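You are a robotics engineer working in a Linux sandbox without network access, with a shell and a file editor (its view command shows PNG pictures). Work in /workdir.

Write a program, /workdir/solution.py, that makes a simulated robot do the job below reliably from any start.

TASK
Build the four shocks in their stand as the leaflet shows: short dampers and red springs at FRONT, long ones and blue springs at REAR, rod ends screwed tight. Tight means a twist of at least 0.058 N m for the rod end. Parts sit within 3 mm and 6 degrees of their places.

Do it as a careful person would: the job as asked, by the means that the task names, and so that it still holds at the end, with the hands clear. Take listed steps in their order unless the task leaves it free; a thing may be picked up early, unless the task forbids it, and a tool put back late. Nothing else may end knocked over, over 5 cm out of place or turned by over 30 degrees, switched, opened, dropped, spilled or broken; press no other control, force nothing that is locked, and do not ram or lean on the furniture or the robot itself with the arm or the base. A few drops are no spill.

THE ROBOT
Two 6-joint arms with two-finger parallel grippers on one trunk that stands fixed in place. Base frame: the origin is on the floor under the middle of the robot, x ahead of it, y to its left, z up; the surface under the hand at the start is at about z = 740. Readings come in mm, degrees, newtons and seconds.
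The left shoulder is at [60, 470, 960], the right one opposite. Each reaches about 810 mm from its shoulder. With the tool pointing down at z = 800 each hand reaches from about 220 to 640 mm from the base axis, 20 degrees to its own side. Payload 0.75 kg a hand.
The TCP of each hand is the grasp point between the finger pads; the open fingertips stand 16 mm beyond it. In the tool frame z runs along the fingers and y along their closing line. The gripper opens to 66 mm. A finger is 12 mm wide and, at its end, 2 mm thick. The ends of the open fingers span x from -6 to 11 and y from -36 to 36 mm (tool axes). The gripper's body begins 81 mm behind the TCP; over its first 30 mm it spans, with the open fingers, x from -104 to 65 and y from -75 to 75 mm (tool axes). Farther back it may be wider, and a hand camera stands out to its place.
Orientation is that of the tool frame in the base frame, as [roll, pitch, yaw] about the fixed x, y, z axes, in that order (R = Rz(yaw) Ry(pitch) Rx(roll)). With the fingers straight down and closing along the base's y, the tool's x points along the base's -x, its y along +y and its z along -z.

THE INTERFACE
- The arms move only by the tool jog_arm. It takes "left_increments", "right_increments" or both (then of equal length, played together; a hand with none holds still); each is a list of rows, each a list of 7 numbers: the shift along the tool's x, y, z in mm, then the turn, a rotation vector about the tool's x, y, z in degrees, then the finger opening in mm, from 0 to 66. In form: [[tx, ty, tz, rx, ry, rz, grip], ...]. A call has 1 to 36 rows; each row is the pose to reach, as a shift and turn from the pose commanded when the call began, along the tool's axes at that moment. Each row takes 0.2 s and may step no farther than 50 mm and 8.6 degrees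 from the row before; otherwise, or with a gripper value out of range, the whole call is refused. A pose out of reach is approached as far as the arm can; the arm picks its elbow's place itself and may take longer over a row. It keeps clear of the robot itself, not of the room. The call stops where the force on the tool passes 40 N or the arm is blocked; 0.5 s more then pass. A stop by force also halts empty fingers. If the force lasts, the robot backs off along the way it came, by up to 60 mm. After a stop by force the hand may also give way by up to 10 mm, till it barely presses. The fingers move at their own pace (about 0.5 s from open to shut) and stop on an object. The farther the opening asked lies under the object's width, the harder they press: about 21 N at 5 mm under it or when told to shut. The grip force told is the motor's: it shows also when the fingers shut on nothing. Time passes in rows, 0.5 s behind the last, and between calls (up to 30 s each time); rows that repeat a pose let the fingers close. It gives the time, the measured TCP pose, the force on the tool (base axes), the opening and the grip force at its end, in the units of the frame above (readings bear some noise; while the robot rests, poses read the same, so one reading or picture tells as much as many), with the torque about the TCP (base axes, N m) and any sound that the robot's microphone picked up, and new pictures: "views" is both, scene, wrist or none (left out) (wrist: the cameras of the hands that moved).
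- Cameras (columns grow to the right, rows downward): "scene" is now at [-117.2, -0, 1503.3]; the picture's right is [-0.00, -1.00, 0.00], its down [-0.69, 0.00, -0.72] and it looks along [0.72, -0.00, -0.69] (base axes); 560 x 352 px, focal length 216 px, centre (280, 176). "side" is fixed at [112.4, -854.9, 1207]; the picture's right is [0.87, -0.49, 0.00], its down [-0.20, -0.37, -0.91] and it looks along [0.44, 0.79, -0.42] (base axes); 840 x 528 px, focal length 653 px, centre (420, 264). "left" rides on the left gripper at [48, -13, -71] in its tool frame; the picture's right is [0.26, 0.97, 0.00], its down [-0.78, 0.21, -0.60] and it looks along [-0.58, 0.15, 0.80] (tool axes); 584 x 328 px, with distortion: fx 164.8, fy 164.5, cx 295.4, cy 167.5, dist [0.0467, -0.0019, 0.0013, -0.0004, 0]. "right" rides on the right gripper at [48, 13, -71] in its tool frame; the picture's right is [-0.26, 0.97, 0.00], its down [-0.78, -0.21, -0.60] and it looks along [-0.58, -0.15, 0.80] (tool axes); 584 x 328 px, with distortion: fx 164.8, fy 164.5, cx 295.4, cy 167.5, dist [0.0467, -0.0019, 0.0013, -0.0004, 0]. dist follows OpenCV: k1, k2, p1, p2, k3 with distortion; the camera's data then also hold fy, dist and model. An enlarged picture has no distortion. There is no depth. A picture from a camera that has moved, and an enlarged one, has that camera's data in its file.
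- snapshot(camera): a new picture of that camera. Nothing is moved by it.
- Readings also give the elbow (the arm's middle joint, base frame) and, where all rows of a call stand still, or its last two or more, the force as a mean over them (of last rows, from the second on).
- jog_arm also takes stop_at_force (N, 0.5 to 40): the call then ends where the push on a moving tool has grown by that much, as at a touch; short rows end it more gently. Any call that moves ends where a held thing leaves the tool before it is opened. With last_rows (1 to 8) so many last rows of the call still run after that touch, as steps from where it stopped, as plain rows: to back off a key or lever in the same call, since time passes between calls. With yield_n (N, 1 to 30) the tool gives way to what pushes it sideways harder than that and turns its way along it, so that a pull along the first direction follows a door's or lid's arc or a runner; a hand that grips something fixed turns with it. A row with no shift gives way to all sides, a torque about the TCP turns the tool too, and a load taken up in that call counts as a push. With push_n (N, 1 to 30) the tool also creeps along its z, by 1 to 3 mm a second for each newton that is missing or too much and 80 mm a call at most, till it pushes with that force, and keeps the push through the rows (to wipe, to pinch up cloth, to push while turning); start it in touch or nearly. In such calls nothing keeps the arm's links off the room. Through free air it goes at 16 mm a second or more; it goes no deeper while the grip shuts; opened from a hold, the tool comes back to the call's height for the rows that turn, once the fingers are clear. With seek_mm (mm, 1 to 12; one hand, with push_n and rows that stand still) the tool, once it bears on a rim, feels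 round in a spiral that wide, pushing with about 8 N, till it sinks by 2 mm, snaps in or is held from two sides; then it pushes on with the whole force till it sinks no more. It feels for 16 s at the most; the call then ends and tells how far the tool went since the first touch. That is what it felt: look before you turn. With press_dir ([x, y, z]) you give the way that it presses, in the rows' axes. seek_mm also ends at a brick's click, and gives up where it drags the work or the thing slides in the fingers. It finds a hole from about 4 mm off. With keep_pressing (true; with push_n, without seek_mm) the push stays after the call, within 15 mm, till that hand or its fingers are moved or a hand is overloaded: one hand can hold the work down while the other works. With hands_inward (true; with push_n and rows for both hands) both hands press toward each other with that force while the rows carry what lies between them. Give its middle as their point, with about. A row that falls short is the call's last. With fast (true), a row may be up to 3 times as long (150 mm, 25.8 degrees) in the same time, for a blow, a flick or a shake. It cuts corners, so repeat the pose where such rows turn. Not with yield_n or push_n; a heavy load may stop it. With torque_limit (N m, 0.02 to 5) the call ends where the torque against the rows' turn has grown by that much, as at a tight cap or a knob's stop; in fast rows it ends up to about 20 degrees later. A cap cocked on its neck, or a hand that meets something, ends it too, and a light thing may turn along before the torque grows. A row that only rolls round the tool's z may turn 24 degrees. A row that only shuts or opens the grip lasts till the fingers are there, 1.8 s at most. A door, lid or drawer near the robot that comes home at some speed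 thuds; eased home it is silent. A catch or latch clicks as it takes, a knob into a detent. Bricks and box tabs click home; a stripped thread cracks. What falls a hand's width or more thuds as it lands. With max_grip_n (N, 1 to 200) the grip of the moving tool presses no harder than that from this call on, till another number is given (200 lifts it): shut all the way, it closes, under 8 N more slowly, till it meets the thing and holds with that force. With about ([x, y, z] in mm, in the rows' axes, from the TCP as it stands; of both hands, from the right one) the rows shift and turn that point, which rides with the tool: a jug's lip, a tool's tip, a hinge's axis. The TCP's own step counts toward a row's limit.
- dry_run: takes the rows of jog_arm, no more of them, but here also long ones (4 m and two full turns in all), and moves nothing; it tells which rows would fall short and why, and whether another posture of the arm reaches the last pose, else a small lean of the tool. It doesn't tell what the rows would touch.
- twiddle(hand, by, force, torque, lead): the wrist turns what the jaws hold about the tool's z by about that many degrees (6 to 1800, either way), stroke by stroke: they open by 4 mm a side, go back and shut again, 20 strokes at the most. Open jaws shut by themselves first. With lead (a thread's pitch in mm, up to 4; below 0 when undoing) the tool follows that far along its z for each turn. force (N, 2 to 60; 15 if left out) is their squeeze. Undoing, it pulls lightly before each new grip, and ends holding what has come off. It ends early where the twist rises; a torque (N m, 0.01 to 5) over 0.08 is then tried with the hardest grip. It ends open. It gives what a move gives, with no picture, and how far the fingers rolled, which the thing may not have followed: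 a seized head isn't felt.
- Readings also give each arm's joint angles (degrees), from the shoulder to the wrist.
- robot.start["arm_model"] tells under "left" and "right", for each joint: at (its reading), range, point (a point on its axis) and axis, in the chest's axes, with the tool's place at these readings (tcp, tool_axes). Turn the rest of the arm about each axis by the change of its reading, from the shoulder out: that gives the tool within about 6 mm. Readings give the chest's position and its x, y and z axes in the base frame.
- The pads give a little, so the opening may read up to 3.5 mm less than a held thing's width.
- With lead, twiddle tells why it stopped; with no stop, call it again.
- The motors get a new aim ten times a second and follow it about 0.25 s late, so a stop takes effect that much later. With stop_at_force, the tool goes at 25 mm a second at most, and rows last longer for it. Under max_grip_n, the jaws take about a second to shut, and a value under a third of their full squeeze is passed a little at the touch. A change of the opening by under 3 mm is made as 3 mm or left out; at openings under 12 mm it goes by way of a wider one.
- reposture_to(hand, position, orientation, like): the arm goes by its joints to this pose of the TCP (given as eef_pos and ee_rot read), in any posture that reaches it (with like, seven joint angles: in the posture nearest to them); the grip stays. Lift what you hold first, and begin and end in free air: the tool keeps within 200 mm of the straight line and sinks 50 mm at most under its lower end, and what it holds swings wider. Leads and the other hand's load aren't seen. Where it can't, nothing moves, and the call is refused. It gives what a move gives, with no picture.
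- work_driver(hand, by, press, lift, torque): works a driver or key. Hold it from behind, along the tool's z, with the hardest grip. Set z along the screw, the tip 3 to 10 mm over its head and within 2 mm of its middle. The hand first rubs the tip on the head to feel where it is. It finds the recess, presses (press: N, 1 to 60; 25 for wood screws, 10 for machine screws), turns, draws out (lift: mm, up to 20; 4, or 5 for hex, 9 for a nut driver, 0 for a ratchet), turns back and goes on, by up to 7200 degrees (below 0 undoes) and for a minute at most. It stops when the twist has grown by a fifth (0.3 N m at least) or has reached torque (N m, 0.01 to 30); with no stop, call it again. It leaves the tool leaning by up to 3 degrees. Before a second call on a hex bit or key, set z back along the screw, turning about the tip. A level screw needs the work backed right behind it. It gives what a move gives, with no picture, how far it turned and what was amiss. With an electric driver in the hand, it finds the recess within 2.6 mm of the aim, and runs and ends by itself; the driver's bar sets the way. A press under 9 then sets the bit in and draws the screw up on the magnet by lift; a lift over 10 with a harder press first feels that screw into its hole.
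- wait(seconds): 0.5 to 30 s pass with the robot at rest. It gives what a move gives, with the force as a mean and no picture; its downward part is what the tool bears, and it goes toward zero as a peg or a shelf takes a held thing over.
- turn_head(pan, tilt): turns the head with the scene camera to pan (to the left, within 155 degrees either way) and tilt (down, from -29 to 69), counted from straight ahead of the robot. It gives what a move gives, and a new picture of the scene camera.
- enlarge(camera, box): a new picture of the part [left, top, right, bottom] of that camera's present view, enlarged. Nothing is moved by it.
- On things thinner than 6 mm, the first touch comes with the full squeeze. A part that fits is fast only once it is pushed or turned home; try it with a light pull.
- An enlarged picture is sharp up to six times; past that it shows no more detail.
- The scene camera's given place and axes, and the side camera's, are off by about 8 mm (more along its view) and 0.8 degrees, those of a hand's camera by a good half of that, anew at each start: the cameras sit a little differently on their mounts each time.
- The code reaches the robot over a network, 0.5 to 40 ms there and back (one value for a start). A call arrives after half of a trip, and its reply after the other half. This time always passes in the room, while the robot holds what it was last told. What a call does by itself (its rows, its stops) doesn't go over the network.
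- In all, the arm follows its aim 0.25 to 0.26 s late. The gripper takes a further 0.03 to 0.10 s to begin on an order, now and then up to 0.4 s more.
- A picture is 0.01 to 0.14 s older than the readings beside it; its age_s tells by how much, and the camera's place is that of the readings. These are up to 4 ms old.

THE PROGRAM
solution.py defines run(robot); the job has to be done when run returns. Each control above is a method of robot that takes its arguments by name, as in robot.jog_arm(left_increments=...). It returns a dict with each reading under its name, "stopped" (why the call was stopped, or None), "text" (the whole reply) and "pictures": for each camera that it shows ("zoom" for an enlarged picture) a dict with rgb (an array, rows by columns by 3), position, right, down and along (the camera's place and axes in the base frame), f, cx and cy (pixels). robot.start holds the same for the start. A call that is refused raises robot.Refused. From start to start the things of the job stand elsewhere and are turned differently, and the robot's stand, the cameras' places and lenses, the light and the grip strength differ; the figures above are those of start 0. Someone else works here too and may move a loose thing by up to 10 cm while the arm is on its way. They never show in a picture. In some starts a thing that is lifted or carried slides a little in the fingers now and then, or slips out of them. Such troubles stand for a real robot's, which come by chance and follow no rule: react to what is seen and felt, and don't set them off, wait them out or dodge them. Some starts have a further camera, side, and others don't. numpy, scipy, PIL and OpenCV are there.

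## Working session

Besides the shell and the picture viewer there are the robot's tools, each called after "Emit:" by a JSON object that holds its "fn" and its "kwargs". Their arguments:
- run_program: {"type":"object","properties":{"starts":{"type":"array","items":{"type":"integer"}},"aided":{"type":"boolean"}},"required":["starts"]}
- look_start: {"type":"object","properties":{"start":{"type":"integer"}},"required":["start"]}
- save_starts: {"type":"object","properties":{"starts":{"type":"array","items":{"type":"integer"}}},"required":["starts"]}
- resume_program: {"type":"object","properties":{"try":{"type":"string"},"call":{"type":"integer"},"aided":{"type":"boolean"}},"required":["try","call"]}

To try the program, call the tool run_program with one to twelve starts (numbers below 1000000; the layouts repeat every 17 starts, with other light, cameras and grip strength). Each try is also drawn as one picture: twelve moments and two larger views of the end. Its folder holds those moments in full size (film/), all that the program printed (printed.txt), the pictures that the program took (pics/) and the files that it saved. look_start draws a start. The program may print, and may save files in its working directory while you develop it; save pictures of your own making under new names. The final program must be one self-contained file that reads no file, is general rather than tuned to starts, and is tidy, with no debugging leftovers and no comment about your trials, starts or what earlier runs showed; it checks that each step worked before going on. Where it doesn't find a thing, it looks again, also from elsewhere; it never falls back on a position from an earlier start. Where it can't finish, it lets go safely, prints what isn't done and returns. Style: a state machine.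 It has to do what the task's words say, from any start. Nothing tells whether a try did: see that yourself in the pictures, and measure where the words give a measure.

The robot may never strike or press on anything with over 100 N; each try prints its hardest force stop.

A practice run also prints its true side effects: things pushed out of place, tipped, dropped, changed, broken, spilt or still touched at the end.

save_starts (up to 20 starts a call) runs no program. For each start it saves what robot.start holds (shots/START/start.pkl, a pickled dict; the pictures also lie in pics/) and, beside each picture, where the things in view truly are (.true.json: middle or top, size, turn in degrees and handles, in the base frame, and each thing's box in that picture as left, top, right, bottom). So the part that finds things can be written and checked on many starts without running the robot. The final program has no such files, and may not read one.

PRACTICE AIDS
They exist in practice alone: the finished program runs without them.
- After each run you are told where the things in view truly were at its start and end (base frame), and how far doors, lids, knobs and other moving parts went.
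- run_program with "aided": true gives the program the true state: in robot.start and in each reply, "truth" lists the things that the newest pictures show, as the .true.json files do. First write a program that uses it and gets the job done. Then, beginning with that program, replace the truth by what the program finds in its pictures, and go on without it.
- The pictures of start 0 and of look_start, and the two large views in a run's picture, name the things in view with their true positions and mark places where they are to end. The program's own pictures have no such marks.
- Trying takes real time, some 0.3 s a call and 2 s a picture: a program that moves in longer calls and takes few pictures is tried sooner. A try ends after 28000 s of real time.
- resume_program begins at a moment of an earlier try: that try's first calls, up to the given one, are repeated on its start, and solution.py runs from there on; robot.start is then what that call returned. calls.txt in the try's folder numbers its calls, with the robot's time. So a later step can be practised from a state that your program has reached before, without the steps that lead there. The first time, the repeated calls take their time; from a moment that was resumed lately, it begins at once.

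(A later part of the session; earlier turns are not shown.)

```bash
cd /workdir; cat src/e_bench.py src/d_parts.py
```

```text
# ---------------------------------------------------------------- what stands where

CELL = 2.5
CELLS = stack(np.arange(190, 860, CELL)[:, None], np.arange(-660, 660, CELL), 0)


def chart(views, points, picture):
    """What picture(view) shows at these points in each view; nan where they are hidden."""
    layers = []
    for view in views:
        uv = view.project(points)
        layers.append(np.where(view.inside(uv) & (sample(view.blocked, uv) < 0.5), sample(picture(view), uv), np.nan))
    return np.array(layers)


def shown(views, height, colour):
    """The cells over which some view shows that colour."""
    return (chart(views, CELLS + height * Z, lambda view: view.colour(colour)) > 0.5).any(0)


def morph(mask, operation, radius):
    size = 2 * int(radius / CELL) + 1
    disc = cv2.getStructuringElement(cv2.MORPH_ELLIPSE, (size, size))
    return cv2.morphologyEx(np.pad(mask, size).astype(np.uint8), operation, disc)[size:-size, size:-size] > 0


def blobs(mask, least_area, cells=CELLS):
    """The cells of each connected patch of at least that many square mm."""
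    count, labels, stats, _ = cv2.connectedComponentsWithStats(mask.astype(np.uint8))
    return [cells[labels == k] for k in range(1, count) if stats[k, cv2.CC_STAT_AREA] * CELL ** 2 >= least_area]


def bare(views, part):
    """Whether some view shows the mat or a board through the part's place."""
    heights = part.middle + part.height * np.linspace(-0.15, 0.15 + 0.25 * (part.kind == "rod end"), 5)
    for view in views:
        points = np.array([part.at(h) + spread(3.1, 1.5, view.R.T[:2]) for h in heights])
        ground = chart([view], points, lambda view: np.maximum(view.colour("mat"), view.colour("wood")))
        own = chart([view], points, lambda view: evidence(view, part.shape, part.p))
        if part.radius * view.scale(part.p) > 3 and ground.mean() > 0.75 and own.mean() < 0.05:
            return True
    return False


class Bench:
    """The stand with the parts mounted in each slot, the loose parts, and what else is in the way."""

    def __init__(self):
        self.stand = self.table = None
        self.boards, self.leaflet, self.deck, self.loose = {}, [], [], []
        self.shocks = [[] for _ in SLOT_PLACES]
        self.tight = [False] * len(SLOT_PLACES)

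    def slot(self, index):
        p, R = self.stand
        return p + SLOT_PLACES[index] * R[:, 1]

    def mounted(self):
        return [part for shock in self.shocks for part in shock]

    def due(self, index, kind, long=None):
        """A part of that kind at its final place in that slot."""
        long = index >= 2 if long is None else long
        height = {"damper": 0, "spring": 34, "cup": 88, "rod end": 101.8}[kind] + 16 * long * (kind in KINDS[2:])
        return Part(kind, long, self.slot(index) + (height - TAB) * Z, self.stand[1])

    def wanting(self, part):
        """The slots that still lack a part of that sort."""
        return [index for index, shock in enumerate(self.shocks)
                if len(shock) <= KINDS.index(part.kind) and str(self.due(index, part.kind)) == str(part)]

    def parked(self, index):
        """The loose damper that waits in that slot, if any."""
        return next((part for part in self.loose if part.kind == "damper" and norm((part.p - self.slot(index))[:2]) < 6), None)

    def vacant(self):
        return [index for index, shock in enumerate(self.shocks) if not shock and not self.parked(index)]

    def stand_slabs(self):
        if self.stand is None:
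            return []
        p, R = self.stand
        return [Slab(p, atan2(R[1, 0], R[0, 0]), (23, half), top) for half, top in ((121, STAND_TOP), (143, 8))]

    def obstacles(self, *left_out, more=()):
        parts = [part for part in self.loose + self.mounted() if part not in left_out] + list(more)
        boards = list(self.boards.values())
        pegs = [peg for board in boards for peg in board.pegs()
                if not any(part.upright() and norm((part.p - peg)[:2]) < 6 for part in self.loose)]
        return Obstacles([post for part in parts for post in part.posts()], self.stand_slabs() + boards + self.leaflet + self.deck, pegs)

    def missing(self):
        """One part of each sort that is short, and how many are."""
        names = [str(part) for part in self.loose + self.mounted()]
        sorts = [(Part(kind, long), 2) for kind in KINDS[:2] for long in (False, True)] + [(Part(kind), 4) for kind in KINDS[2:]]
        return [(part, count - names.count(str(part))) for part, count in sorts if names.count(str(part)) < count]

    def lacking(self):
        return sum(count for _, count in self.missing())

    def find_stand(self, views):
        found = []
        for cells in blobs(shown(views, STAND_TOP, "red"), 400):
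            shifts, p = spread(8, 2.0), cells.mean(0) + [0, -56, STAND_TOP]
            for R in rot_z(np.array([0.0, -4, 4])):
                scores = sum(match(views, shape, p, R, shifts) for shape in STAND) / len(STAND)
                found.append((scores.max(), p + shifts[scores.argmax()], R))
        score, p, R = max(found, key=lambda item: item[0], default=(0, None, None))
        if score > 0.5:
            self.stand = fit(views, STAND, p, R, [3, 3, 0.2, 0.02, 0.02, 3])[:2]

    def find_table(self, views):
        """Finds the leaflet, by the long straight edge at which the mat ends, and the mat's free extent."""
        layers = chart(views, CELLS, lambda view: view.colour("mat"))
        share = ((np.nansum(layers, 0) + 0.03) / (np.isfinite(layers).sum(0) + 0.1)).astype(np.float32)
        found = []
        for yaw in np.arange(-25.0, 26.0):
            places = stack(np.arange(590, 850, CELL)[:, None], np.arange(-500, 500, CELL), 0) @ rot_z(yaw).T
            mat = sample(share, (places - CELLS[0, 0])[..., 1::-1] / CELL)
            score = ndimage.uniform_filter1d(mat[:-16] - mat[3:-13] - 0.2 * mat[16:], int(430 / CELL), axis=1)
            row, column = np.unravel_index(score.argmax(), score.shape)
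            found.append((score.max(), Slab(places[row, column] + 94 * heading(yaw), yaw, (92, 222), 300, 0.3)))
        self.leaflet = [max(found, key=lambda item: item[0])[1]]
        table = morph(morph(morph((layers > 0.5).any(0), cv2.MORPH_OPEN, 8), cv2.MORPH_CLOSE, 70), cv2.MORPH_ERODE, 15)
        self.table = table & ~np.any([slab.aside(CELLS) < 3 for slab in self.stand_slabs() + self.leaflet], 0)

    def find_boards(self, views):
        """Finds the dampers' rack and the rod ends' peg board."""
        wood = shown(views, 1, "wood") & shown(views, BOARD_TOP - 1, "wood") & self.table
        wood &= ~shown(views, 0, "mat") & ~shown(views, BOARD_TOP - 1, "mat")
        for cells in blobs(morph(morph(wood, cv2.MORPH_OPEN, 3), cv2.MORPH_CLOSE, 16), 4000):
            middle, size, yaw = cv2.minAreaRect(cells[:, :2].astype(np.float32))
            yaw, size = (yaw, size) if size[0] < size[1] else (yaw + 90, size[::-1])
            top = RACK_TOP if size[0] + size[1] > 235 else BOARD_TOP
            if size[1] > 155:
                self.boards[top] = Slab(np.r_[middle, 0], wrap(yaw, 180), np.array(size) / 2 + 1, top)

    def floor(self, points):
        """The height of the mat or board under these points."""
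        return np.max([0 * points[..., 0]] + [top * (board.aside(points) < 0) for top, board in self.boards.items()], 0)

    def gone(self, views):
        return [part for part in self.loose + self.mounted() if bare(views, part)]

    def forget(self, parts):
        self.loose = [part for part in self.loose if part not in parts]
        for index, shock in enumerate(self.shocks):
            while any(part in parts for part in shock):
                shock.pop()
                self.tight[index] = False

    def forget_loose(self):
        self.loose = [part for part in self.loose if any(part is self.parked(index) for index in range(4))]

    def proposals(self, views, sort):
        """Resting poses in which a part of that sort would explain a patch of its colour, each with its score."""
        blurred = {id(view): cv2.blur(view.colour(sort.shape.colour), (5, 5)) for view in views}
        floor, small = self.floor(CELLS), sort.height < 30
        for order, (height, attitudes) in enumerate(sort.rests()):
            points = CELLS + (floor + height)[..., None] * Z
            layers = chart(views, points, lambda view: blurred[id(view)])
            agreed = ((layers > 0.3).sum(0) > (layers <= 0.3).sum(0)) & self.table
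            if sort.kind == "damper" and order == 0:
                rack = self.boards.get(RACK_TOP)
                agreed &= rack is not None and (floor == RACK_TOP) & (np.abs((CELLS - rack.middle) @ heading(rack.yaw)) < 12)
            for cells in blobs(morph(agreed, cv2.MORPH_CLOSE, 3), 12 if small else 150, points):
                middle = cells.mean(0)
                poses = [(middle - sort.middle * R[:, 2], R) for R in attitudes]
                score, p, R = search(views, sort.shape, poses[::1 + small], cells[::len(cells) // 150 + 1] - middle)
                if score > 0.3:
                    turns = np.arange(-15.0, 16.0, 15 if small else 3) if len(attitudes) > 1 else np.zeros(1)
                    poses = [(p + sort.middle * (R - other)[:, 2], other) for other in rot_z(turns) @ R]
                    score, p, R = search(views, sort.shape if small else sort.moved(p, R).detail(), poses, spread(2.6 if small or not order else 7.5, 1.2))
                    yield score - 0.03 * (order > 0), sort.moved(p, R)

    def refine(self, views, part, reach):
        """Fits a resting part to the views, in the ways that it may rest; returns the match and the share that fits."""
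        middle, rests, small = part.at(part.middle), part.rests(), part.height < 30
        poses = [part.moved(part.p, R) for R in rests[0][1] @ part.R] if part.upright() else []
        if small or not part.upright():
            ground = np.r_[middle[:2], self.floor(middle)]
            poses += [part.resting(ground + height * Z, R) for height, attitudes in rests[not small:] for R in attitudes
                      if small or angle(R[:, 2], part.R[:, 2]) < 50]
        rolls = np.arange(0, 180, 12.0) if part.kind == "damper" and not part.upright() else [0.0]
        turn = 0.1 if part.upright() and part.kind in KINDS[:2] else 15
        part.p, part.R, *quality = locate(views, part.detail(), [(pose.p, pose.R) for pose in poses], spread(reach, 1.0),
                                          [2, 2, 0.5, 0.05, 0.05, turn], part.middle, rolls)
        return quality

    def find_mounted(self, views):
        """Adds the missing parts that these views show at their places in the stand."""
        for index, shock in enumerate(self.shocks):
            if len(shock) < len(KINDS) and not self.parked(index):
                due = [self.due(index, KINDS[len(shock)], long) for long in ([None] if shock else [False, True])]
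                score, part = max(((match(views, part.shape, part.p, part.R)[0], part) for part in due), key=lambda item: item[0])
                if score > 0.55 and any(str(sort) == str(part) for sort, _ in self.missing()) and not bare(views, part):
                    (shock if index in self.wanting(part) else self.loose).append(part)

    def find_parts(self, views, least):
        """Adds the loose parts, not yet accounted for, that match these views at least that well; returns whether there were any."""
        before = len(self.loose)
        outlines = [slab.corners() for slab in self.stand_slabs()]
        views = [view.masked(outlines + [piece for part in self.loose + self.mounted() for piece in part.hull()], 1.5) for view in views]
        low = [view.masked([slab.corners() for slab in self.leaflet]) for view in views]
        found = [item for sort, _ in self.missing() for item in self.proposals(low if sort.height < 30 else views, sort)]
        for score, part in sorted(found, key=lambda item: -item[0] - 0.1 * (item[1].kind == "damper")):
            wanted = any(str(sort) == str(part) for sort, _ in self.missing())
            apart = all(part.distance(other) > -6 for other in self.loose)
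            if wanted and apart and score > least and match(views, part.shape, part.p, part.R)[0] > least - 0.08:
                self.refine(views, part, 2.0)
                if part.kind == "damper" and part.upright():
                    part.R = rot_z(self.boards[RACK_TOP].yaw)
                self.loose.append(part)
                views = [view.masked(part.hull(), 0.5) for view in views]
        return len(self.loose) > before
# ---------------------------------------------------------------- the parts and the gripper

def ring(radius, z, count=32):
    a = np.arange(count) * 360.0 / count
    return stack(radius * cos(a), radius * sin(a), z)


def lathe(*profile):
    """Corner points of a convex turned piece with these (radius, height) steps."""
    return np.concatenate([ring(radius, z) for radius, z in profile])


def eye(z, *profile):
    """A turned piece on edge at that height, with its bore along x."""
    return lathe(*profile)[:, ::-1] + z * Z


def patch(half_x, half_y, y):
    return np.array([[sx * half_x, y + sy * half_y, 0.0] for sx in (-1, 1) for sy in (-1, 1)])


def block(xs, ys, zs, step):
    """Points over the surface of a box."""
    axes = [np.linspace(low, high, int((high - low) / step) + 2) for low, high in (xs, ys, zs)]
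    points = np.stack(np.meshgrid(*axes), -1).reshape(-1, 3)
    return points[((points == points.min(0)) | (points == points.max(0))).any(1)]


PAD = np.array([2.7, 0.0, 11.0])    # middle of the fingertips' pads in the tool frame
FINGER = np.array([[-68, -30, 26, 5, 31], [-40, -27, 26, 4, 29], [-20, -18, 18, 3, 19],
                   [0, -9, 12, 1, 9], [16, -2, 8, 0, 2]], float)    # z, x from, x to, y from, y to
HAND = [((-40, 30), (-76, 76), (-108, -68)), ((-45, 28), (-32, 32), (-240, -108)),
        ((-117, -55), (-28, 28), (-152, -92)), ((36, 62), (-24, 24), (-90, -71))]
HAND_POINTS = np.concatenate([block(*box, step=24) for box in HAND])


def finger_points(gap, zs=(16, 12, 7, 1, -6, -14, -22, -31, -40, -54, -68)):
    x0, x1, y0, y1 = (np.interp(zs, FINGER[:, 0], column) for column in FINGER.T[1:])
    finger = np.concatenate([stack(x, y + gap / 2, zs) for x in (x0, (x0 + x1) / 2, x1) for y in (y0, y1)])
    return finger, finger * [1, -1, 1]


def gripper_points(gap):
    return np.concatenate([*finger_points(gap), HAND_POINTS])


def beyond(*excess):
    """Signed distance from a box, given how far a point lies outside it along each axis."""
    excess = stack(*excess)
    return norm(np.maximum(excess, 0)) + np.minimum(excess.max(-1), 0)


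def gripper_distance(points, gap):
    """How far these points, given in the tool's frame, are from the hand."""
    x, y, z = points[..., 0], np.abs(points[..., 1]), points[..., 2]
    x0, x1, y0, y1 = (np.interp(z, FINGER[:, 0], column) for column in FINGER.T[1:])
    boxes = [((x0, x1), (y0 + gap / 2, y1 + gap / 2), FINGER[[0, -1], 0])] + HAND
    return np.min([beyond(*(np.maximum(low - v, v - high) for v, (low, high) in zip((x, y, z), box))) for box in boxes], 0)


class Shape:
    """Convex pieces of one colour (None: known by edges alone), and covers that may hide some of their outline.

    On a creased shape the pieces are listed from the top down, and each also shows against those behind it.
    """

    def __init__(self, colour, pieces, covers=(), solid=True, creased=False):
        self.colour, self.pieces, self.covers = colour, list(pieces), list(covers)
        self.solid, self.creased, self.roughness = solid, creased, 0.06 if solid else 0.3


def damper_shape(neck, tab=False):
    pieces = [lathe((9.75, 35), (9.75, neck - 8.5), (6.7, neck - 6.2)), lathe((6.7, neck - 6.2), (5.8, neck))]
    if tab:
        pieces.append(np.array([[x * sx, y * sy, z] for x, y, z in ((3.1, 3.4, 0), (3.1, 6, 3.8), (3.1, 6, 14.7))
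                                for sx in (-1, 1) for sy in (-1, 1)]))
    return Shape("black", pieces, [lathe((11.5, 14.7), (11.5, 24.5)), lathe((13, 28), (13, 35))])


CUP = Shape("white", [lathe((12.5, 7.9), (7.05, 14)), lathe((12.5, 3.8), (12.5, 7.9))], creased=True)
CUP_EDGES = Shape(None, [ring(2.3, 14), ring(7.05, 14), *CUP.pieces, lathe((8.75, -0.1), (10, 3.8)), ring(8.75, -0.1)], creased=True)
STAND_TOP, RACK_TOP, BOARD_TOP = 25.5, 22.0, 13.8
SLOT_PLACES = 56.0 * np.array([1.5, 0.5, -0.5, -1.5])    # along the stand, from FRONT to REAR
STAND = [Shape("red", [patch(19, 12, 56)]), Shape("blue", [patch(19, 12, -56)]),
         Shape("black", [patch(3.9, 6.4, y) for y in SLOT_PLACES])]
ROD_END = Shape("black", [lathe((5.1, 0), (5.5, 0.4), (5.5, 9.7), (3.7, 13)),
                          eye(18, (6.1, -3.7), (7, -2.9), (7, 2.9), (6.1, 3.7))])


KINDS = ["damper", "spring", "cup", "rod end"]    # in the leaflet's order
TAB = 14.7


class Part:
    """A part with its foot at p and its axis along R's z; an eye's bore runs along R's x."""

    def __init__(self, kind, long=False, p=np.zeros(3), R=np.eye(3)):
        self.kind, self.p, self.R = kind, np.array(p, float), R
        self.round = kind in ("spring", "cup")
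        self.long = long and kind in ("damper", "spring")
        self.extra = extra = 16.0 * self.long
        self.neck = neck = 73.0 + 12 * self.long
        # Outline as (radius, top) steps; height of its coloured middle; height, gap and opening of its grip.
        self.steps, self.middle, self.waist, self.gaps, self.opening = {
            "damper": ([(6.5, TAB), (13, 35), (9.75, neck), (2, 108 + extra)], 14 + neck / 2, neck - 19, (16.5, 20), 30),
            "spring": ([(12.5, 58 + extra)], 29 + extra / 2, 44 + extra, (21.5, 25.5), 36),
            "cup": ([(12.5, 9), (9.5, 14)], 9, 9.2, (21.5, 25.5), 36),
            "rod end": ([(5.5, 11), (7, 25)], 9, 18.5, (6, 14.2), 26)}[kind]
        self.height, self.radius = self.steps[-1][1], max(self.steps)[0]
        self.shape = {"damper": damper_shape(neck), "cup": CUP, "rod end": ROD_END,
                      "spring": Shape("blue" if long else "red", [lathe((11.9, 0.3), (11.9, 57.7 + extra))], solid=False)}[kind]
        self.seat = None

    def __str__(self):
        return {"damper": ("short ", "long "), "spring": ("red ", "blue ")}.get(self.kind, [""])[self.long] + self.kind

    def detail(self, held=False):
        """The shape by which the part is measured; a standing damper's tab is hidden in its slot."""
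        if self.kind == "damper" and (held or not self.upright()):
            return damper_shape(self.neck, tab=True)
        return CUP_EDGES if self.kind == "cup" else self.shape

    def moved(self, p, R):
        part = copy.copy(self)
        part.p, part.R = np.array(p, float), R
        return part

    def hull(self):
        """Sets of points round the part as it stands, one for each step of its outline."""
        bottoms = [0] + [top for _, top in self.steps]
        return [lathe((radius, bottom), (radius, top)) @ self.R.T + self.p for (radius, top), bottom in zip(self.steps, bottoms)]

    def in_hand(self):
        return np.concatenate(self.moved(*self.seat).hull())

    def at(self, height):
        return self.p + height * self.R[:, 2]

    def ends(self):
        """The ends of the stretch by which the part is recognised."""
        return [self.at(35 * (self.kind == "damper" and self.upright())), self.at(min(self.height, self.neck))]

    def upright(self):
        return self.R[2, 2] > 0.9

    def beads(self):
        """The part as a row of balls: x, y, z and radius."""
        heights = np.linspace(4, self.height - 4, int(self.height / 8) + 1)
        return np.array([[*self.at(h), next(radius for radius, top in self.steps if top >= h)] for h in heights])

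    def posts(self):
        """The part as upright posts: rows of x, y, radius and top."""
        if self.upright():
            return [[*self.at(top)[:2], radius, self.at(top)[2]] for radius, top in self.steps]
        return [[x, y, radius, z + radius] for x, y, z, radius in self.beads()]

    def distance(self, other):
        a, b = self.beads()[:, None], other.beads()
        return (norm(a[..., :3] - b[..., :3]) - a[..., 3] - b[..., 3]).min()

    def rests(self):
        """The ways in which the part may rest, the usual one first: its middle's height over the floor, and attitudes."""
        def turned(tilt, period=360, roll=0):
            return rot_z(np.arange(0, period, 15.0)) @ rot_y(tilt) @ rot_z(roll)

        upright = np.eye(3)[None]
        return {"damper": [(self.middle - TAB, upright), (11.3, turned(95))],
                "spring": [(self.middle, upright), (12.5, turned(90))],
                "cup": [(self.middle, upright), (12.6, turned(45)), (12.5, turned(90)), (8.5, turned(130)), (5.0, rot_y(180)[None])],
                "rod end": [(self.middle, turned(0, 180)), (5.1, turned(95)), (6.2, turned(85, roll=90))]}[self.kind]

    def resting(self, point, R, height=None):
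        """The part with that attitude and with its middle, or that height of its axis, at the point."""
        return self.moved(point - (self.middle if height is None else height) * R[:, 2], R)

    def floor(self):
        pieces = [piece @ self.R.T + self.p for piece in ROD_END.pieces] if self.kind == "rod end" else self.hull()
        return max(np.concatenate(pieces)[:, 2].min(), 0.0)


class Slab:
    """A block on the mat; with a slope it leans back along its own x."""

    def __init__(self, middle, yaw, half, top, slope=0.0):
        self.middle, self.yaw, self.half, self.top, self.slope = middle * [1, 1, 0], yaw, half, top, slope

    def aside(self, points):
        u, v, z = np.moveaxis((points - self.middle) @ rot_z(self.yaw), -1, 0)
        return np.maximum(np.abs(u - self.slope * z) - self.half[0], np.abs(v) - self.half[1])

    def pegs(self):
        along = heading(self.yaw + 90)
        return [self.middle + y * along + (self.top + 6) * Z for y in (-63, -21, 21, 63) if self.top == BOARD_TOP]

    def corners(self):
        return np.concatenate([patch(*self.half, 0) + z * Z for z in (0, self.top)]) @ rot_z(self.yaw).T + self.middle


class Obstacles:
    """Everything on the mat as upright posts, slabs and the tops of pegs; higher is always clearer."""

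    ROOM, PEG = 12.0, 2.2
    TILES = stack(np.arange(5.0, 1000, 10)[:, None], np.arange(-795.0, 800, 10), 0)

    def __init__(self, posts, slabs, pegs=()):
        self.posts, self.slabs, self.pegs = np.array(posts, float).reshape(-1, 4), slabs, np.reshape(pegs, (-1, 3))
        self.tops = np.full(self.TILES.shape[:2], -np.inf)
        self.balls = [np.zeros((0, 4))]
        for x, y, radius, top in self.posts:
            self.balls += [stack(x, y, np.arange(top - radius, max(top - 48, 0), -6.0), radius),
                           np.c_[ring(radius, top, int(radius / 1.5)) + [x, y, 0], np.zeros(int(radius / 1.5))]]
            low, high = (self.tile(np.array([x, y]) + sign * (radius + self.ROOM)) for sign in (-1, 1))
            area = self.tops[low[0]:high[0] + 1, low[1]:high[1] + 1]
            np.maximum(area, top, out=area)
        self.balls = np.concatenate(self.balls)
        for slab in slabs:
            self.tops = np.maximum(self.tops, np.where(slab.aside(self.TILES) < self.ROOM + 7, slab.top, -np.inf))

    def tile(self, xy):
        return np.clip((xy + [0, 800]) // 10, 0, np.array(self.tops.shape) - 1).astype(int)

    def ceiling(self):
        return self.posts[:, 3].max(initial=131.0) + 14

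    def clearance(self, points, floor=0.0):
        """The least distance, up to ROOM, from each set of points to an obstacle that rises above the floor."""
        tile = self.tile(points[..., :2])
        close = points[..., 2] < self.tops[tile[..., 0], tile[..., 1]] + self.ROOM
        near, least = points[close], np.full(close.shape, self.ROOM)
        room = np.full(len(near), self.ROOM)
        for x, y, radius, top in self.posts:
            some = np.flatnonzero((np.abs(near[:, 0] - x) < radius + self.ROOM) & (np.abs(near[:, 1] - y) < radius + self.ROOM))
            room[some] = np.minimum(room[some], beyond(norm(near[some, :2] - [x, y]) - radius, near[some, 2] - top))
        for slab in self.slabs:
            if slab.top > floor + 3:
                room = np.minimum(room, beyond(slab.aside(near), near[:, 2] - slab.top))
        least[close] = room
        return least.min(-1)

    def room(self, p, R, gap, floor=0.0):
        """The clearance of the hand at each pose; thin posts are also checked against its solid shape."""
        balls = self.balls[norm(self.balls[:, :2] - p[:, :2].mean(0)) < 220 + norm(np.ptp(p, axis=0))]
        local = (balls[:, :3] - p[:, None]) @ R
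        close = (np.abs(local[..., 1]) < 95) & (np.abs(local[..., 0] + 24) < 115) & (local[..., 2] < 35)
        least = np.full(close.shape, self.ROOM)
        least[close] = gripper_distance(local[close], gap) - np.broadcast_to(balls[:, 3], close.shape)[close]
        return np.minimum(least.min(-1, initial=self.ROOM), self.clearance(gripper_points(gap) @ R.mT + p[:, None], floor))

    def peg_room(self, p, R, gap):
        """The clearance of the pegs from the fingers and from the space that these sweep as they close."""
        local = (np.r_[self.pegs - 2 * Z, self.pegs - 5 * Z] - p[:, None]) @ R
        local[..., 1] = np.maximum(np.abs(local[..., 1]), gap / 2 + 1)
        return (gripper_distance(local, gap) - self.PEG).min(-1, initial=self.ROOM)
```

```bash
cd /workdir; cat src/f_plan.py src/d_sight.py
```

```text
# ---------------------------------------------------------------- planning

TILTS = np.arange(-150.0, 151.0, 5.0)     # of the fingers against a part's axis
SPINS = np.arange(-180.0, 180.0, 7.5)     # of the fingers round it
STROKE = 90.0
SPOTS = stack(np.array([290.0, 355.0, 420.0])[:, None], np.arange(-280.0, 281.0, 70.0), 0).reshape(-1, 3)
NEVER = 1000.0
PINCH_OPENING = 34
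NUDGE, NUDGE_OPENING = 30.0, 7


class Hop(namedtuple("Hop", "cost arm part grasp goal slot pinch", defaults=[NEVER] + [None] * 6)):
    """One pick and place: the tool's attitude in the part's frame, the part as it is to end, and its slot if any.

    A pinch, given as the height on the part's axis, is a grasp that lets the part turn in the fingers.
    """

    def waist(self):
        return self.pinch or self.part.waist

    def opening(self):
        return PINCH_OPENING if self.pinch else self.part.opening

    def grasp_pose(self):
        R = self.part.R @ self.grasp
        return pads_at(self.part.at(self.waist()), R, self.part.floor()), R


class Nudge(Hop):
    """A push along the floor towards the goal, with the fingers nearly shut."""

    def opening(self):
        return NUDGE_OPENING

    def way(self):
        return unit((self.goal.p - self.part.p) * [1, 1, 0])

    def grasp_pose(self):
        R = self.part.R @ self.grasp
        return behind(self.part, self.way(), R), R


def behind(part, way, R):
    """The TCP that puts the fingertips just off the floor and just behind the part, for a push that way."""
    body, floor = np.concatenate(part.hull()), part.floor()
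    p = pads_at(np.r_[part.at(part.height / 2)[:2], floor], R, floor + 1.5)
    fingers = np.concatenate(finger_points(NUDGE_OPENING)) @ R.mT + p[..., None, :]
    front = np.where(fingers[..., 2] < body[:, 2].max() + 3, fingers @ way, -np.inf).max(-1)
    return p - (front - (body @ way).min() + 4)[..., None] * way


def pads_at(point, R, floor=0.0):
    """The TCP that puts the pads at the point, or higher where the fingertips would touch the floor."""
    dip = 5 * np.abs(R[..., 2, 2]) + 5.3 * np.abs(R[..., 2, 0])
    return point + np.maximum(floor + 0.8 + dip - point[2], 0)[..., None] * Z - R @ PAD


def posture_cost(arm, p, R):
    """Grows as the arm nears a joint limit, full stretch or a straight wrist."""
    q = arm.joints(p, R)
    room = stack(arm.margin(q) / 10, (q[..., 2] - 12) / 24, (q[..., 4] - 12) / 18).min(-1)
    return np.where(room > 0.15, 10 * np.clip(1 - room, 0, 1) ** 2, NEVER) + np.abs(q[..., 3]) / 90 + np.abs(q[..., 5]) / 120


def access_cost(arm, obstacles, p, R, gap, floor, leeway=0.0):
    """Cost of coming straight down to each pose from over the obstacles and working there with that opening."""
    cost = posture_cost(arm, p, R)
    for lift in np.linspace(0, max(obstacles.ceiling() - floor, 20), 4)[1:]:
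        fit = cost < NEVER
        cost[fit] = np.maximum(cost[fit], posture_cost(arm, p[fit] + lift * Z, R[fit]))
    fit, hand, floor = cost < NEVER, gripper_points(gap), min(floor, STAND_TOP)
    if fit.any():
        heights = R[fit][:, 2] @ hand.T + p[fit][:, 2:] + np.where(hand[:, 2] > -10, 7, -1) - floor
        room = np.min([obstacles.room(p[fit], R[fit], gap, floor) + leeway, heights.min(1),
                       1.5 * obstacles.peg_room(p[fit], R[fit], gap) + leeway / 3], 0)
        cost[fit] += np.where(room > 1.0, 14 * np.clip(1 - room / 8, 0, 1) ** 2, NEVER)
    return cost


def grasps(part):
    """The tool's attitudes in the part's frame, by tilt and spin; a rod end is held by its rim or by its faces."""
    return attitude(SPINS[::12] if part.kind == "rod end" else SPINS, TILTS[:, None])


def alike(part, cost):
    """For each grasp, the least cost among the grasps that hold the part in the same way."""
    if part.round:
        return np.broadcast_to(cost.min(-1, keepdims=True), cost.shape)
    return np.minimum(cost, np.roll(cost, cost.shape[-1] // 2, -1))


def hold_costs(arm, obstacles, part, attitudes=None):
    """Cost, by attitude and grasp, of working on the part where it is; the attitudes turn it round its waist."""
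    tools = (part.R[None] if attitudes is None else attitudes)[:, None, None] @ grasps(part)
    usable = (np.abs(tools[..., 2, 1]) < 0.1) & (tools[..., 2, 2] < -0.3)
    cost = np.full(usable.shape, NEVER)
    if usable.any():
        _, first, index = np.unique(np.round(tools[usable].reshape(-1, 9) @ np.sqrt(np.arange(2, 11)) ** 3, 5), True, True)
        R, floor = tools[usable][first], part.floor()
        cost[usable] = access_cost(arm, obstacles, pads_at(part.at(part.waist), R, floor), R, part.opening, floor)[index]
    return cost


def slot_costs(arm, obstacles, part):
    """Attitudes of a part at its place in the stand, and the cost of each grasp; a rod end needs room for a stroke."""
    attitudes = rot_z(SPINS) if part.kind == "rod end" else part.R[None]
    cost = hold_costs(arm, obstacles, part, attitudes)
    if part.kind == "rod end":
        sweep = np.array([np.roll(cost, k, 0) for k in range(int(STROKE / 7.5) + 1)])
        cost = 0.7 * sweep.max(0) + 0.3 * sweep.mean(0) + NEVER * (sweep.max(0) >= NEVER) + [0, 25, 0, 25]
    if part.kind == "damper":
        cost = np.max([np.roll(cost, k, -1) for k in (-1, 0, 1)], 0)
    cost = cost + 0.25 * np.minimum(np.max([np.roll(cost, k, 1) for k in (-2, -1, 1, 2)], 0) - cost, 20).clip(0)
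    backward = np.where((TILTS < -20) & (part.kind == "damper"), 25, NEVER)
    steep = np.where(part.kind == "rod end", 15 * (TILTS > 50), 0)
    return attitudes, cost + np.where(TILTS < 15, backward, ((TILTS - 32) / 14) ** 2 + steep)[:, None]


class Planner:
    """Chooses the next pick and place, by way of free slots or of the mat where one grasp does not do."""

    def __init__(self, arms, bench, failed):
        self.arms, self.bench, self.failed, self.memo = arms, bench, failed, {}

    def remembered(self, function, part, *arguments):
        key = function.__name__, part if part.kind == "damper" else str(part), arguments
        if key not in self.memo:
            self.memo[key] = function(part, *arguments)
        return self.memo[key]

    def surroundings(self, part, later):
        """The obstacles without that part; if later, with the shocks as they will stand when it is due."""
        kinds = KINDS[:KINDS.index(part.kind)] if later else []
        return self.bench.obstacles(part, more=[self.bench.due(index, kind) for index in range(4) for kind in kinds])

    def shunned(self, part, tools):
        """Extra cost of the tool's attitudes that are like those of failed tries on the same spot."""
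        tried = [R for point, R in self.failed if norm(point - part.at(part.middle)) < 15]
        return sum((12 * np.exp((np.sum(tools * R, (-1, -2)) - 3) / 0.15) for R in tried), np.zeros(tools.shape[:-2]))

    def access(self, hop):
        """The cost of reaching the hop's grasp, with the part as it is known now."""
        p, R = hop.grasp_pose()
        return access_cost(hop.arm, self.bench.obstacles(hop.part), p[None], R[None], hop.opening(), hop.part.floor(), 3.0)[0]

    def slot_options(self, part, index):
        """The poses of the part in that slot, and the cost by arm, pose and grasp."""
        goal = self.bench.due(index, part.kind, part.long if part.kind == "damper" else None)
        tables = [slot_costs(arm, self.surroundings(part, True), goal) for arm in self.arms]
        attitudes, costs = tables[0][0], np.array([cost for _, cost in tables])
        return [(goal, R, index) for R in attitudes], costs + self.shunned(goal, attitudes[:, None, None] @ grasps(goal))

    def free_spots(self, reach=36.0):
        obstacles = self.bench.obstacles()
        around = np.concatenate([ring(radius, 5) for radius in np.arange(reach, 10, -18)])
        return [spot for spot in SPOTS if obstacles.clearance(around + spot) > 10]

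    def stations(self, part, upright):
        """Places where the part may wait, like slot_options."""
        rests, options = part.rests()[:1 if upright else None], []
        if part.kind == "damper":
            options = [self.remembered(self.slot_options, part, index) for index in self.bench.vacant()]
            rests = [(height, rot_z(SPINS[::2]) @ part.R) for height, _ in rests[1:]]
        obstacles = self.surroundings(part if part.kind == "damper" else Part(part.kind, part.long), True)
        for spot in self.free_spots(36 if upright else max(36, part.waist)):
            for height, attitudes in rests:
                goal = part.resting(spot + height * Z, attitudes[0])
                goal.p[:2] += (spot - goal.at(part.waist))[:2]
                costs = np.array([hold_costs(arm, obstacles, goal, attitudes) for arm in self.arms])
                costs += self.shunned(goal, attitudes[:, None, None] @ grasps(goal)) + 2 * (spot[0] < 300)
                options.append(([(goal, R, None) for R in attitudes], costs))
        return options

    def route(self, part, fetch=False, later=False):
        """The first hop of the part's cheapest way into the stand; if fetch, a hop to a place where it can wait."""
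        bench, hop_cost = self.bench, 25 if part.kind == "damper" else 12
        options = [self.remembered(self.slot_options, part, index) for index in bench.wanting(part) if bench.parked(index) in (None, part)]
        if not options:
            return Hop()
        faces = np.array([0, 3, 0, 3]) if part.kind == "rod end" else 0
        start = np.array([hold_costs(arm, self.surroundings(part, later), part)[0] for arm in self.arms])
        start += faces + self.shunned(part, part.R @ grasps(part))
        places, costs = sum((item[0] for item in options), []), np.concatenate([item[1] for item in options], 1)
        onward = alike(part, costs.min(1))
        options = self.remembered(self.stations, part, part.upright()) if fetch or (start + onward).min() > hop_cost + 3 else []
        costs = costs + NEVER * fetch
        if options:
            waiting = np.concatenate([item[1] for item in options], 1)
            for _ in range(3):
                via = waiting + ((waiting + faces + onward[:, None]).min((0, 2, 3)) + hop_cost)[:, None, None]
                onward = np.minimum(onward, alike(part, via.min(1)))
            places, costs = places + sum((item[0] for item in options), []), np.concatenate([costs, via], 1)
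        total = start + alike(part, costs.min(1))
        side, tilt, spin = np.unravel_index(total.argmin(), total.shape)
        choice = np.where(alike(part, np.arange(total.shape[-1]) != spin), np.inf, costs[side, :, tilt])
        place, turned = np.unravel_index(choice.argmin(), choice.shape)
        (goal, R, slot), held = places[place], grasps(part)[tilt]
        goal = goal.resting(goal.at(part.waist), R @ held[turned] @ held[spin].T, part.waist)
        return Hop(total.min(), self.arms[side], part, held[spin], goal, slot)

    def pinch(self, part, obstacles):
        """A hop that brings a lying rod end out into the open, gripped any way round."""
        tools, floor, best = attitude(SPINS, TILTS[np.abs(TILTS - 5) < 48, None]), part.floor(), Hop()
        spots, crosswise = self.free_spots(), np.abs(tools[..., 1] @ part.R[:, 2])
        awkward = 10 * crosswise * np.sqrt(1 - crosswise ** 2) + 2 * crosswise + self.shunned(part, tools)
        for arm, waist in itertools.product(self.arms, (12.5, 4.0, 19.0)):
            point = part.at(waist)
            start = access_cost(arm, obstacles, pads_at(point, tools, floor), tools, PINCH_OPENING, floor) + awkward
            start += (waist != 12.5) * (2 + NEVER * (crosswise > 0.4))
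            for spot in sorted(spots, key=lambda spot: norm(spot - [365, -arm.mirror * 170, 0]))[:3 * (start.min() < best.cost)]:
                there = spot + (point[2] - floor) * Z
                end = access_cost(arm, obstacles, pads_at(there, tools), tools, PINCH_OPENING, 0)
                total = start + end.min(1, keepdims=True)
                lean, spin = np.unravel_index(total.argmin(), total.shape)
                if total.min() < best.cost:
                    grasp = part.R.T @ tools[lean, spin]
                    goal = part.resting(there, tools[lean, end[lean].argmin()] @ grasp.T, waist)
                    best = Hop(total.min(), arm, part, grasp, goal, None, waist)
        return best

    def hardship(self, part, obstacles):
        """How hard it is to get at the part where it lies."""
        far = min(norm((part.p - arm.shoulder)[:2]) for arm in self.arms)
        costs = [hold_costs(arm, obstacles, part).min() for arm in self.arms]
        costs += [self.pinch(part, obstacles).cost + 10] if part.kind == "rod end" else []
        return min(40, *costs) + max(abs(far - 450) - 120, 0) / 4 + max(far - 680, 0)

    def nudge(self, part):
        """A hop that pushes a low part to where it is easier to get at; a damper's tab also turns as it rolls."""
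        bench, floor, beads, best = self.bench, part.floor(), part.beads(), Hop()
        obstacles, tools = bench.obstacles(part), attitude(SPINS[::2], np.arange(-30.0, 61.0, 10.0)[:, None]).reshape(-1, 3, 3)
        before = self.hardship(part, obstacles)
        for way in heading(SPINS[::2]):
            goal = part.moved(part.p + NUDGE * way, part.R)
            goal.p[2] += min(bench.floor(goal.at(part.middle)) - floor, 0)
            track = beads[:, None, :3] + np.arange(8, NUDGE, 4)[:, None] * way
            pegs = norm((track[:, :, None] - obstacles.pegs)[..., :2]).min((1, 2), initial=np.inf) - obstacles.PEG
            if (np.minimum(obstacles.clearance(track, floor), pegs) < np.minimum(beads[:, 3], obstacles.ROOM) - 1.5).any():
                continue
            rolling = 12 * norm(np.cross(way, part.R[:, 2])) ** 4 * (part.kind == "damper")
            gain, start = before - self.hardship(goal, obstacles) + rolling, behind(part, way, tools)
            for arm in self.arms * int(gain > 5):
                cost = np.max([access_cost(arm, obstacles, start + step * way, tools, NUDGE_OPENING, floor)
                               for step in np.linspace(0, NUDGE + 4, 5)], 0)
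                cost += 8 * np.abs(tools[..., 1] @ way) + self.shunned(part, tools) + 20 * ramp(gain, 40, 0)
                if cost.min() < best.cost:
                    best = Nudge(cost.min(), arm, part, part.R.T @ tools[cost.argmin()], goal)
        return best

    def put_away(self, arm):
        """A hop that ends with a held damper in a vacant slot, or else with the part at rest on a free spot of the mat."""
        part, obstacles, best = arm.held, self.bench.obstacles(), Hop(np.inf)
        for index, flip in itertools.product(self.bench.vacant(), (0, 180) if part.kind == "damper" else ()):
            goal = self.bench.due(index, "damper", part.long)
            goal.R = rot_z(flip) @ goal.R
            R = goal.R @ part.seat[1].T
            cost = access_cost(arm, obstacles, (goal.p - R @ part.seat[0])[None], R[None], part.opening, 0)[0] + self.shunned(goal, R)
            if cost < min(best.cost, 24):
                best = Hop(cost, arm, part, part.seat[1].T, goal, index)
        if best.arm:
            return best
        tools = attitude(SPINS, TILTS[np.abs(TILTS - 5) < 53, None])
        tilt = angle(tools @ part.seat[1][:, 2], Z)
        unrest = np.minimum(np.abs(tilt - 90), tilt + NEVER * (part.kind == "damper"))
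        points = part.in_hand() @ tools.mT
        for spot in SPOTS:
            p = spot - points[..., 2].min(-1)[..., None] * Z
            cost = access_cost(arm, obstacles, p, tools, PINCH_OPENING, 0) + unrest / 2 + norm(spot - [355, -arm.mirror * 100, 0]) / 40
            cost += 5 * (obstacles.ROOM - obstacles.clearance(points + p[..., None, :]))
            cost += 2 * (obstacles.ROOM - obstacles.clearance(spread(part.height / 2 + 25, 12.0) + spot + 5 * Z))
            pick = np.unravel_index(cost.argmin(), cost.shape)
            if cost.min() < best.cost:
                goal = part.moved(p[pick] + tools[pick] @ part.seat[0], tools[pick] @ part.seat[1])
                best = Hop(cost.min(), arm, part, part.seat[1].T, goal, None, part.waist)
        return best

    def turning(self, index):
        """The hand and the stroke with which the rod end in that slot is best turned."""
        part = self.bench.shocks[index][-1]
        places, costs = self.slot_options(part, index)
        side, place, tilt, spin = np.unravel_index(costs.argmin(), costs.shape)
        goal, R, _ = places[place]
        return Hop(costs.min(), self.arms[side], part, grasps(part)[tilt, spin], goal.moved(goal.p, R), index)

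    def way_out(self, part, fetch=False):
        """The part's route; where that is poor, a pinch of a lying rod end or a nudge of a low part."""
        hop = self.route(part, fetch)
        if hop.cost > 50 and part.kind == "rod end" and not part.upright():
            pinch = self.pinch(part, self.bench.obstacles(part))
            hop = pinch._replace(cost=50 + pinch.cost) if 50 + pinch.cost < hop.cost else hop
        if hop.cost > 90 and (part.kind == "cup" or not part.upright()):
            nudge = self.nudge(part)
            hop = nudge._replace(cost=90 + nudge.cost / 5) if nudge.arm and 90 + nudge.cost / 5 < hop.cost else hop
        return hop

    def next_hop(self, kind):
        """The next hop towards mounting a part of that kind, or None."""
        bench = self.bench
        spare = [part for part in bench.loose if part.kind != "damper"]
        if kind == "damper":
            for part in spare:
                if bench.stand_slabs()[0].aside(part.p) < 170 and part.p[0] > bench.stand[0][0] - 50:
                    later = self.route(part, later=True).cost
                    hop = self.way_out(part, fetch=True) if later > 15 else Hop()
                    if hop.cost < min(later - 3, NEVER):
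                        return hop
        due = [part for part in bench.loose if part.kind == kind]
        if kind == "damper":
            due = [part for part in due if part.long] or due
        hop = min((self.way_out(part) for part in due), key=lambda hop: hop.cost, default=Hop())
        if hop.cost < NEVER:
            return hop
        goals = due + [bench.due(index, kind) for part in due for index in bench.wanting(part)]
        distances = {part: min((part.distance(goal) for goal in goals if goal is not part), default=np.inf) for part in spare}
        near = [part for part in spare if distances[part] < (110 if norm((SPOTS - part.at(part.waist))[:, :2]).min() > 10 else 45)]
        hops = (self.way_out(part, fetch=True) for part in sorted(near, key=distances.get))
        return next((hop for hop in hops if hop.cost < NEVER), None)
# ---------------------------------------------------------------- fitting shapes to pictures

def evidence(view, shape, point):
    """Where the picture has the shape's colour; a spring's coils are closed into one patch."""
    colour = view.colour(shape.colour)
    if shape.solid:
        return colour
    reach = 7.0 * view.scale(point)
    key = shape.colour, round(np.log(reach) * 4)
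    if key not in view.maps:
        pad = int(reach) + 2
        away = cv2.distanceTransform(np.pad(colour < 0.5, pad, constant_values=True).astype(np.uint8), cv2.DIST_L2, 5)
        depth = cv2.distanceTransform((away < reach).astype(np.uint8), cv2.DIST_L2, 5)[pad:-pad, pad:-pad]
        view.maps[key] = cv2.GaussianBlur(ramp(depth - reach, -1.0, 1.0).astype(np.float32), (0, 0), 1.0)
    return view.maps[key]


def outline(view, shape, p, R, spacing=0.8):
    """Points of the shape (in its own frame) that make its outline in the view, and the outward normals."""
    hulls, from_below = [], shape.creased and (view.p - p) @ R[:, 2] < 7
    for points in shape.pieces[::-1 if from_below else 1] + shape.covers:
        uv = view.project(points @ R.T + p)
        order = cv2.convexHull(uv.astype(np.float32), returnPoints=False)[:, 0]
        along = np.roll(uv[order], -1, 0) - uv[order]
        hulls.append((points[order], uv[order], unit(along[:, ::-1] * [1, -1]), norm(along)))
    found, scale = [], view.scale(p)
    for k, (points, uv, normals, lengths) in enumerate(hulls[:len(shape.pieces)]):
        ends = np.cumsum(lengths)
        at = np.arange(0, ends[-1], max(spacing * scale, ends[-1] / 150))
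        edge = np.searchsorted(ends, at, "right")
        share = ((ends[edge] - at) / lengths[edge])[:, None]
        spots = share * points[edge] + (1 - share) * np.roll(points, -1, 0)[edge]
        beyond = view.project(spots @ R.T + p) + 0.3 * scale * normals[edge]
        free = np.ones(len(at), bool)
        for _, corners, outward, _ in hulls[:k] + ([] if shape.creased else hulls[k + 1:]):
            free &= (beyond @ outward.T - dot(corners, outward)).max(1) > 0
        found.append((spots[free], normals[edge][free]))
    return [np.concatenate(column) for column in zip(*found)]


def match(views, shape, p, R, shifts=np.zeros((1, 3))):
    """For each shift of the pose: how far the shape's colour, or any contrast, ends at its outline (1 at best)."""
    hits, count, whole = 0.0, 0.0, 5
    for view in views:
        if not view.inside(view.project(p), -60 * view.scale(p)):
            continue
        points, normals = outline(view, shape, p, R, spacing=1.6)
        step = ((1.2 if shape.colour else 0.5) * view.scale(p) + 1.0) * normals
        uv = view.project(points @ R.T + p + shifts[:, None])
        seen = view.inside(uv + step) * (1 - sample(view.blocked, uv + step)) * (1 - sample(view.blocked, uv - step))
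        if shape.colour:
            inner, outer = (sample(evidence(view, shape, p), uv + side) for side in (-step, step))
            edge = inner * (1 - (0.4 if shape.creased else 0.8) * outer)
        else:
            across, along = (norm(np.log((sample(view.smooth(), uv + side) + 8) / (sample(view.smooth(), uv - side) + 8)))
                             for side in (step, step[:, ::-1] * [-1, 1]))
            edge = ramp(across - 1.5 * along, 0.01, 0.12)
        hits = hits + (seen * edge).sum(1)
        count, whole = count + seen.sum(1), max(whole, len(points))
    return np.zeros(len(shifts)) + hits / np.maximum(count, views[0].demand * whole * min(len(views), 2))


def spread(radius, step, axes=(X, Y)):
    """Shifts that fill a disc."""
    ticks = step * np.arange(-int(radius / step), int(radius / step) + 1)
    shifts = np.stack(np.meshgrid(ticks, ticks), -1).reshape(-1, 2)
    return shifts[norm(shifts) <= radius] @ np.array(axes)


def search(views, shape, poses, shifts):
    """The best of these poses under the best of these shifts, as (score, p, R)."""
    best = (-1.0, None, None)
    for p, R in poses:
        scores = match(views, shape, p, R, shifts)
        if scores.max() > best[0]:
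            best = scores.max(), p + shifts[scores.argmax()], R
    return best


def edges(view, shape, p, R, reach):
    """The outline's points in view, their normals, and where along these the picture has the shape's edge."""
    points, normals = outline(view, shape, p, R)
    scale = view.scale(p)
    uv = view.project(points @ R.T + p)
    side = int(max(0.35 * scale, 2))
    span = int(max(reach * scale, 2))
    band = uv[:, None] + normals[:, None] * np.arange(-span - side, span + side + 1)[:, None]
    near = slice(span, span + 2 * side + 1)
    seen = view.inside(band[:, near]).all(1) & (sample(view.blocked, band[:, near]).max(1) < 0.5)
    points, normals, uv, band = points[seen], normals[seen], uv[seen], band[seen]
    if not seen.any():
        return points, normals, np.zeros(0), np.zeros(0)
    colour = sample(evidence(view, shape, p), band) if shape.colour else np.ones(band.shape[:2])
    values = np.sqrt(sample(view.rgb, band) / view.mat[1]) if shape.solid else colour[..., None]
    slope = norm(ndimage.gaussian_filter1d(values, max(1.0, 0.08 * scale), axis=1, order=1, mode="nearest"))
    usable = view.inside(band, 2) * (1 - sample(view.blocked, band))
    strength = (slope * usable)[:, side:-side] * colour[:, :-2 * side] * (1 - (0.4 if shape.creased else 0.9) * colour[:, 2 * side:])
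    strength *= 1 - 0.4 * np.linspace(-1, 1, 2 * span + 1) ** 2
    peak, rows = strength[:, 1:-1].argmax(1) + 1, np.arange(len(points))
    before, top, after = (slope[rows, peak + side + k] for k in (-1, 0, 1))
    fine = np.clip(0.5 * (before - after) / np.minimum(before - 2 * top + after, -1e-6), -1, 1)
    quality = np.minimum(strength[rows, peak] / 0.012, 1) ** 2
    return points, normals, dot(uv, normals) + peak - span + fine, quality


def fit(views, shapes, p, R, doubt, pivot=None, frame=np.eye(3), start=None, reaches=(2.5, 1.5, 0.8, 0.5)):
    """Refines a pose by the shapes' edges in the views; returns it and the share of the outline that fits.

    doubt holds the standard errors of the given pose: shifts along the frame's axes and turns round the pivot.
    """
    pivot, doubt = p if pivot is None else pivot, np.array(doubt, float)

    def posed(x):
        turn = rot(frame @ x[3:])
        return pivot + turn @ (p - pivot) + frame @ x[:3], turn @ R

    x, share = np.zeros(6), 0.0
    if start is not None:
        x[3:] = rotvec(start[1] @ R.T) @ frame
        x[:3] = (start[0] - posed(x)[0]) @ frame
    for reach in reaches:
        found = [(view, shape, *edges(view, shape, *posed(x), reach)) for view in views for shape in shapes]
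        quality = np.concatenate([item[-1] for item in found])
        if len(quality) < 10:
            return *posed(x), 0.0

        def misfit(x):
            now_p, now_R = posed(x)
            return np.concatenate([(seen - dot(view.project(points @ now_R.T + now_p), normals)) / view.scale(p)
                                   for view, _, points, normals, seen, _ in found])

        noise = np.concatenate([np.full(len(points), shape.roughness + 0.5 / view.scale(p)) for view, shape, points, *_ in found])
        for step in range(4):
            error = misfit(x)
            slope = np.array([error - misfit(x + 0.01 * e) for e in np.eye(6)]).T / 0.01
            weight = quality / (2 * noise) ** 2 / (1 + (error / np.maximum(reach * 0.6 ** step, 1.5 * noise)) ** 2) ** 2
            x = x + np.linalg.solve(slope.T @ (slope * weight[:, None]) + np.diag(doubt ** -2),
                                    slope.T @ (weight * error) - x / doubt ** 2)
        share = ((np.abs(misfit(x)) < 0.15 + 1.5 * noise) & (quality > 0.3)).mean()
    return *posed(x), share


def locate(views, shape, poses, shifts, doubt, pivot, yaws=(0.0,)):
    """Searches round each pose and fits the likeliest finds, turning them round that height of their axis.

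    Returns the best as (p, R, match, share of the outline that fits).
    """
    finds = sorted((search(views, shape, [pose], shifts) for pose in poses), key=lambda find: -find[0])[:5]
    fits = [fit(views, [shape], p, R @ rot_z(yaw), doubt, p + pivot * R[:, 2]) for _, p, R in finds for yaw in yaws]
    return max(((p, R, match(views, shape, p, R)[0], share) for p, R, share in fits), key=lambda find: find[2] + 2 * find[3])
```

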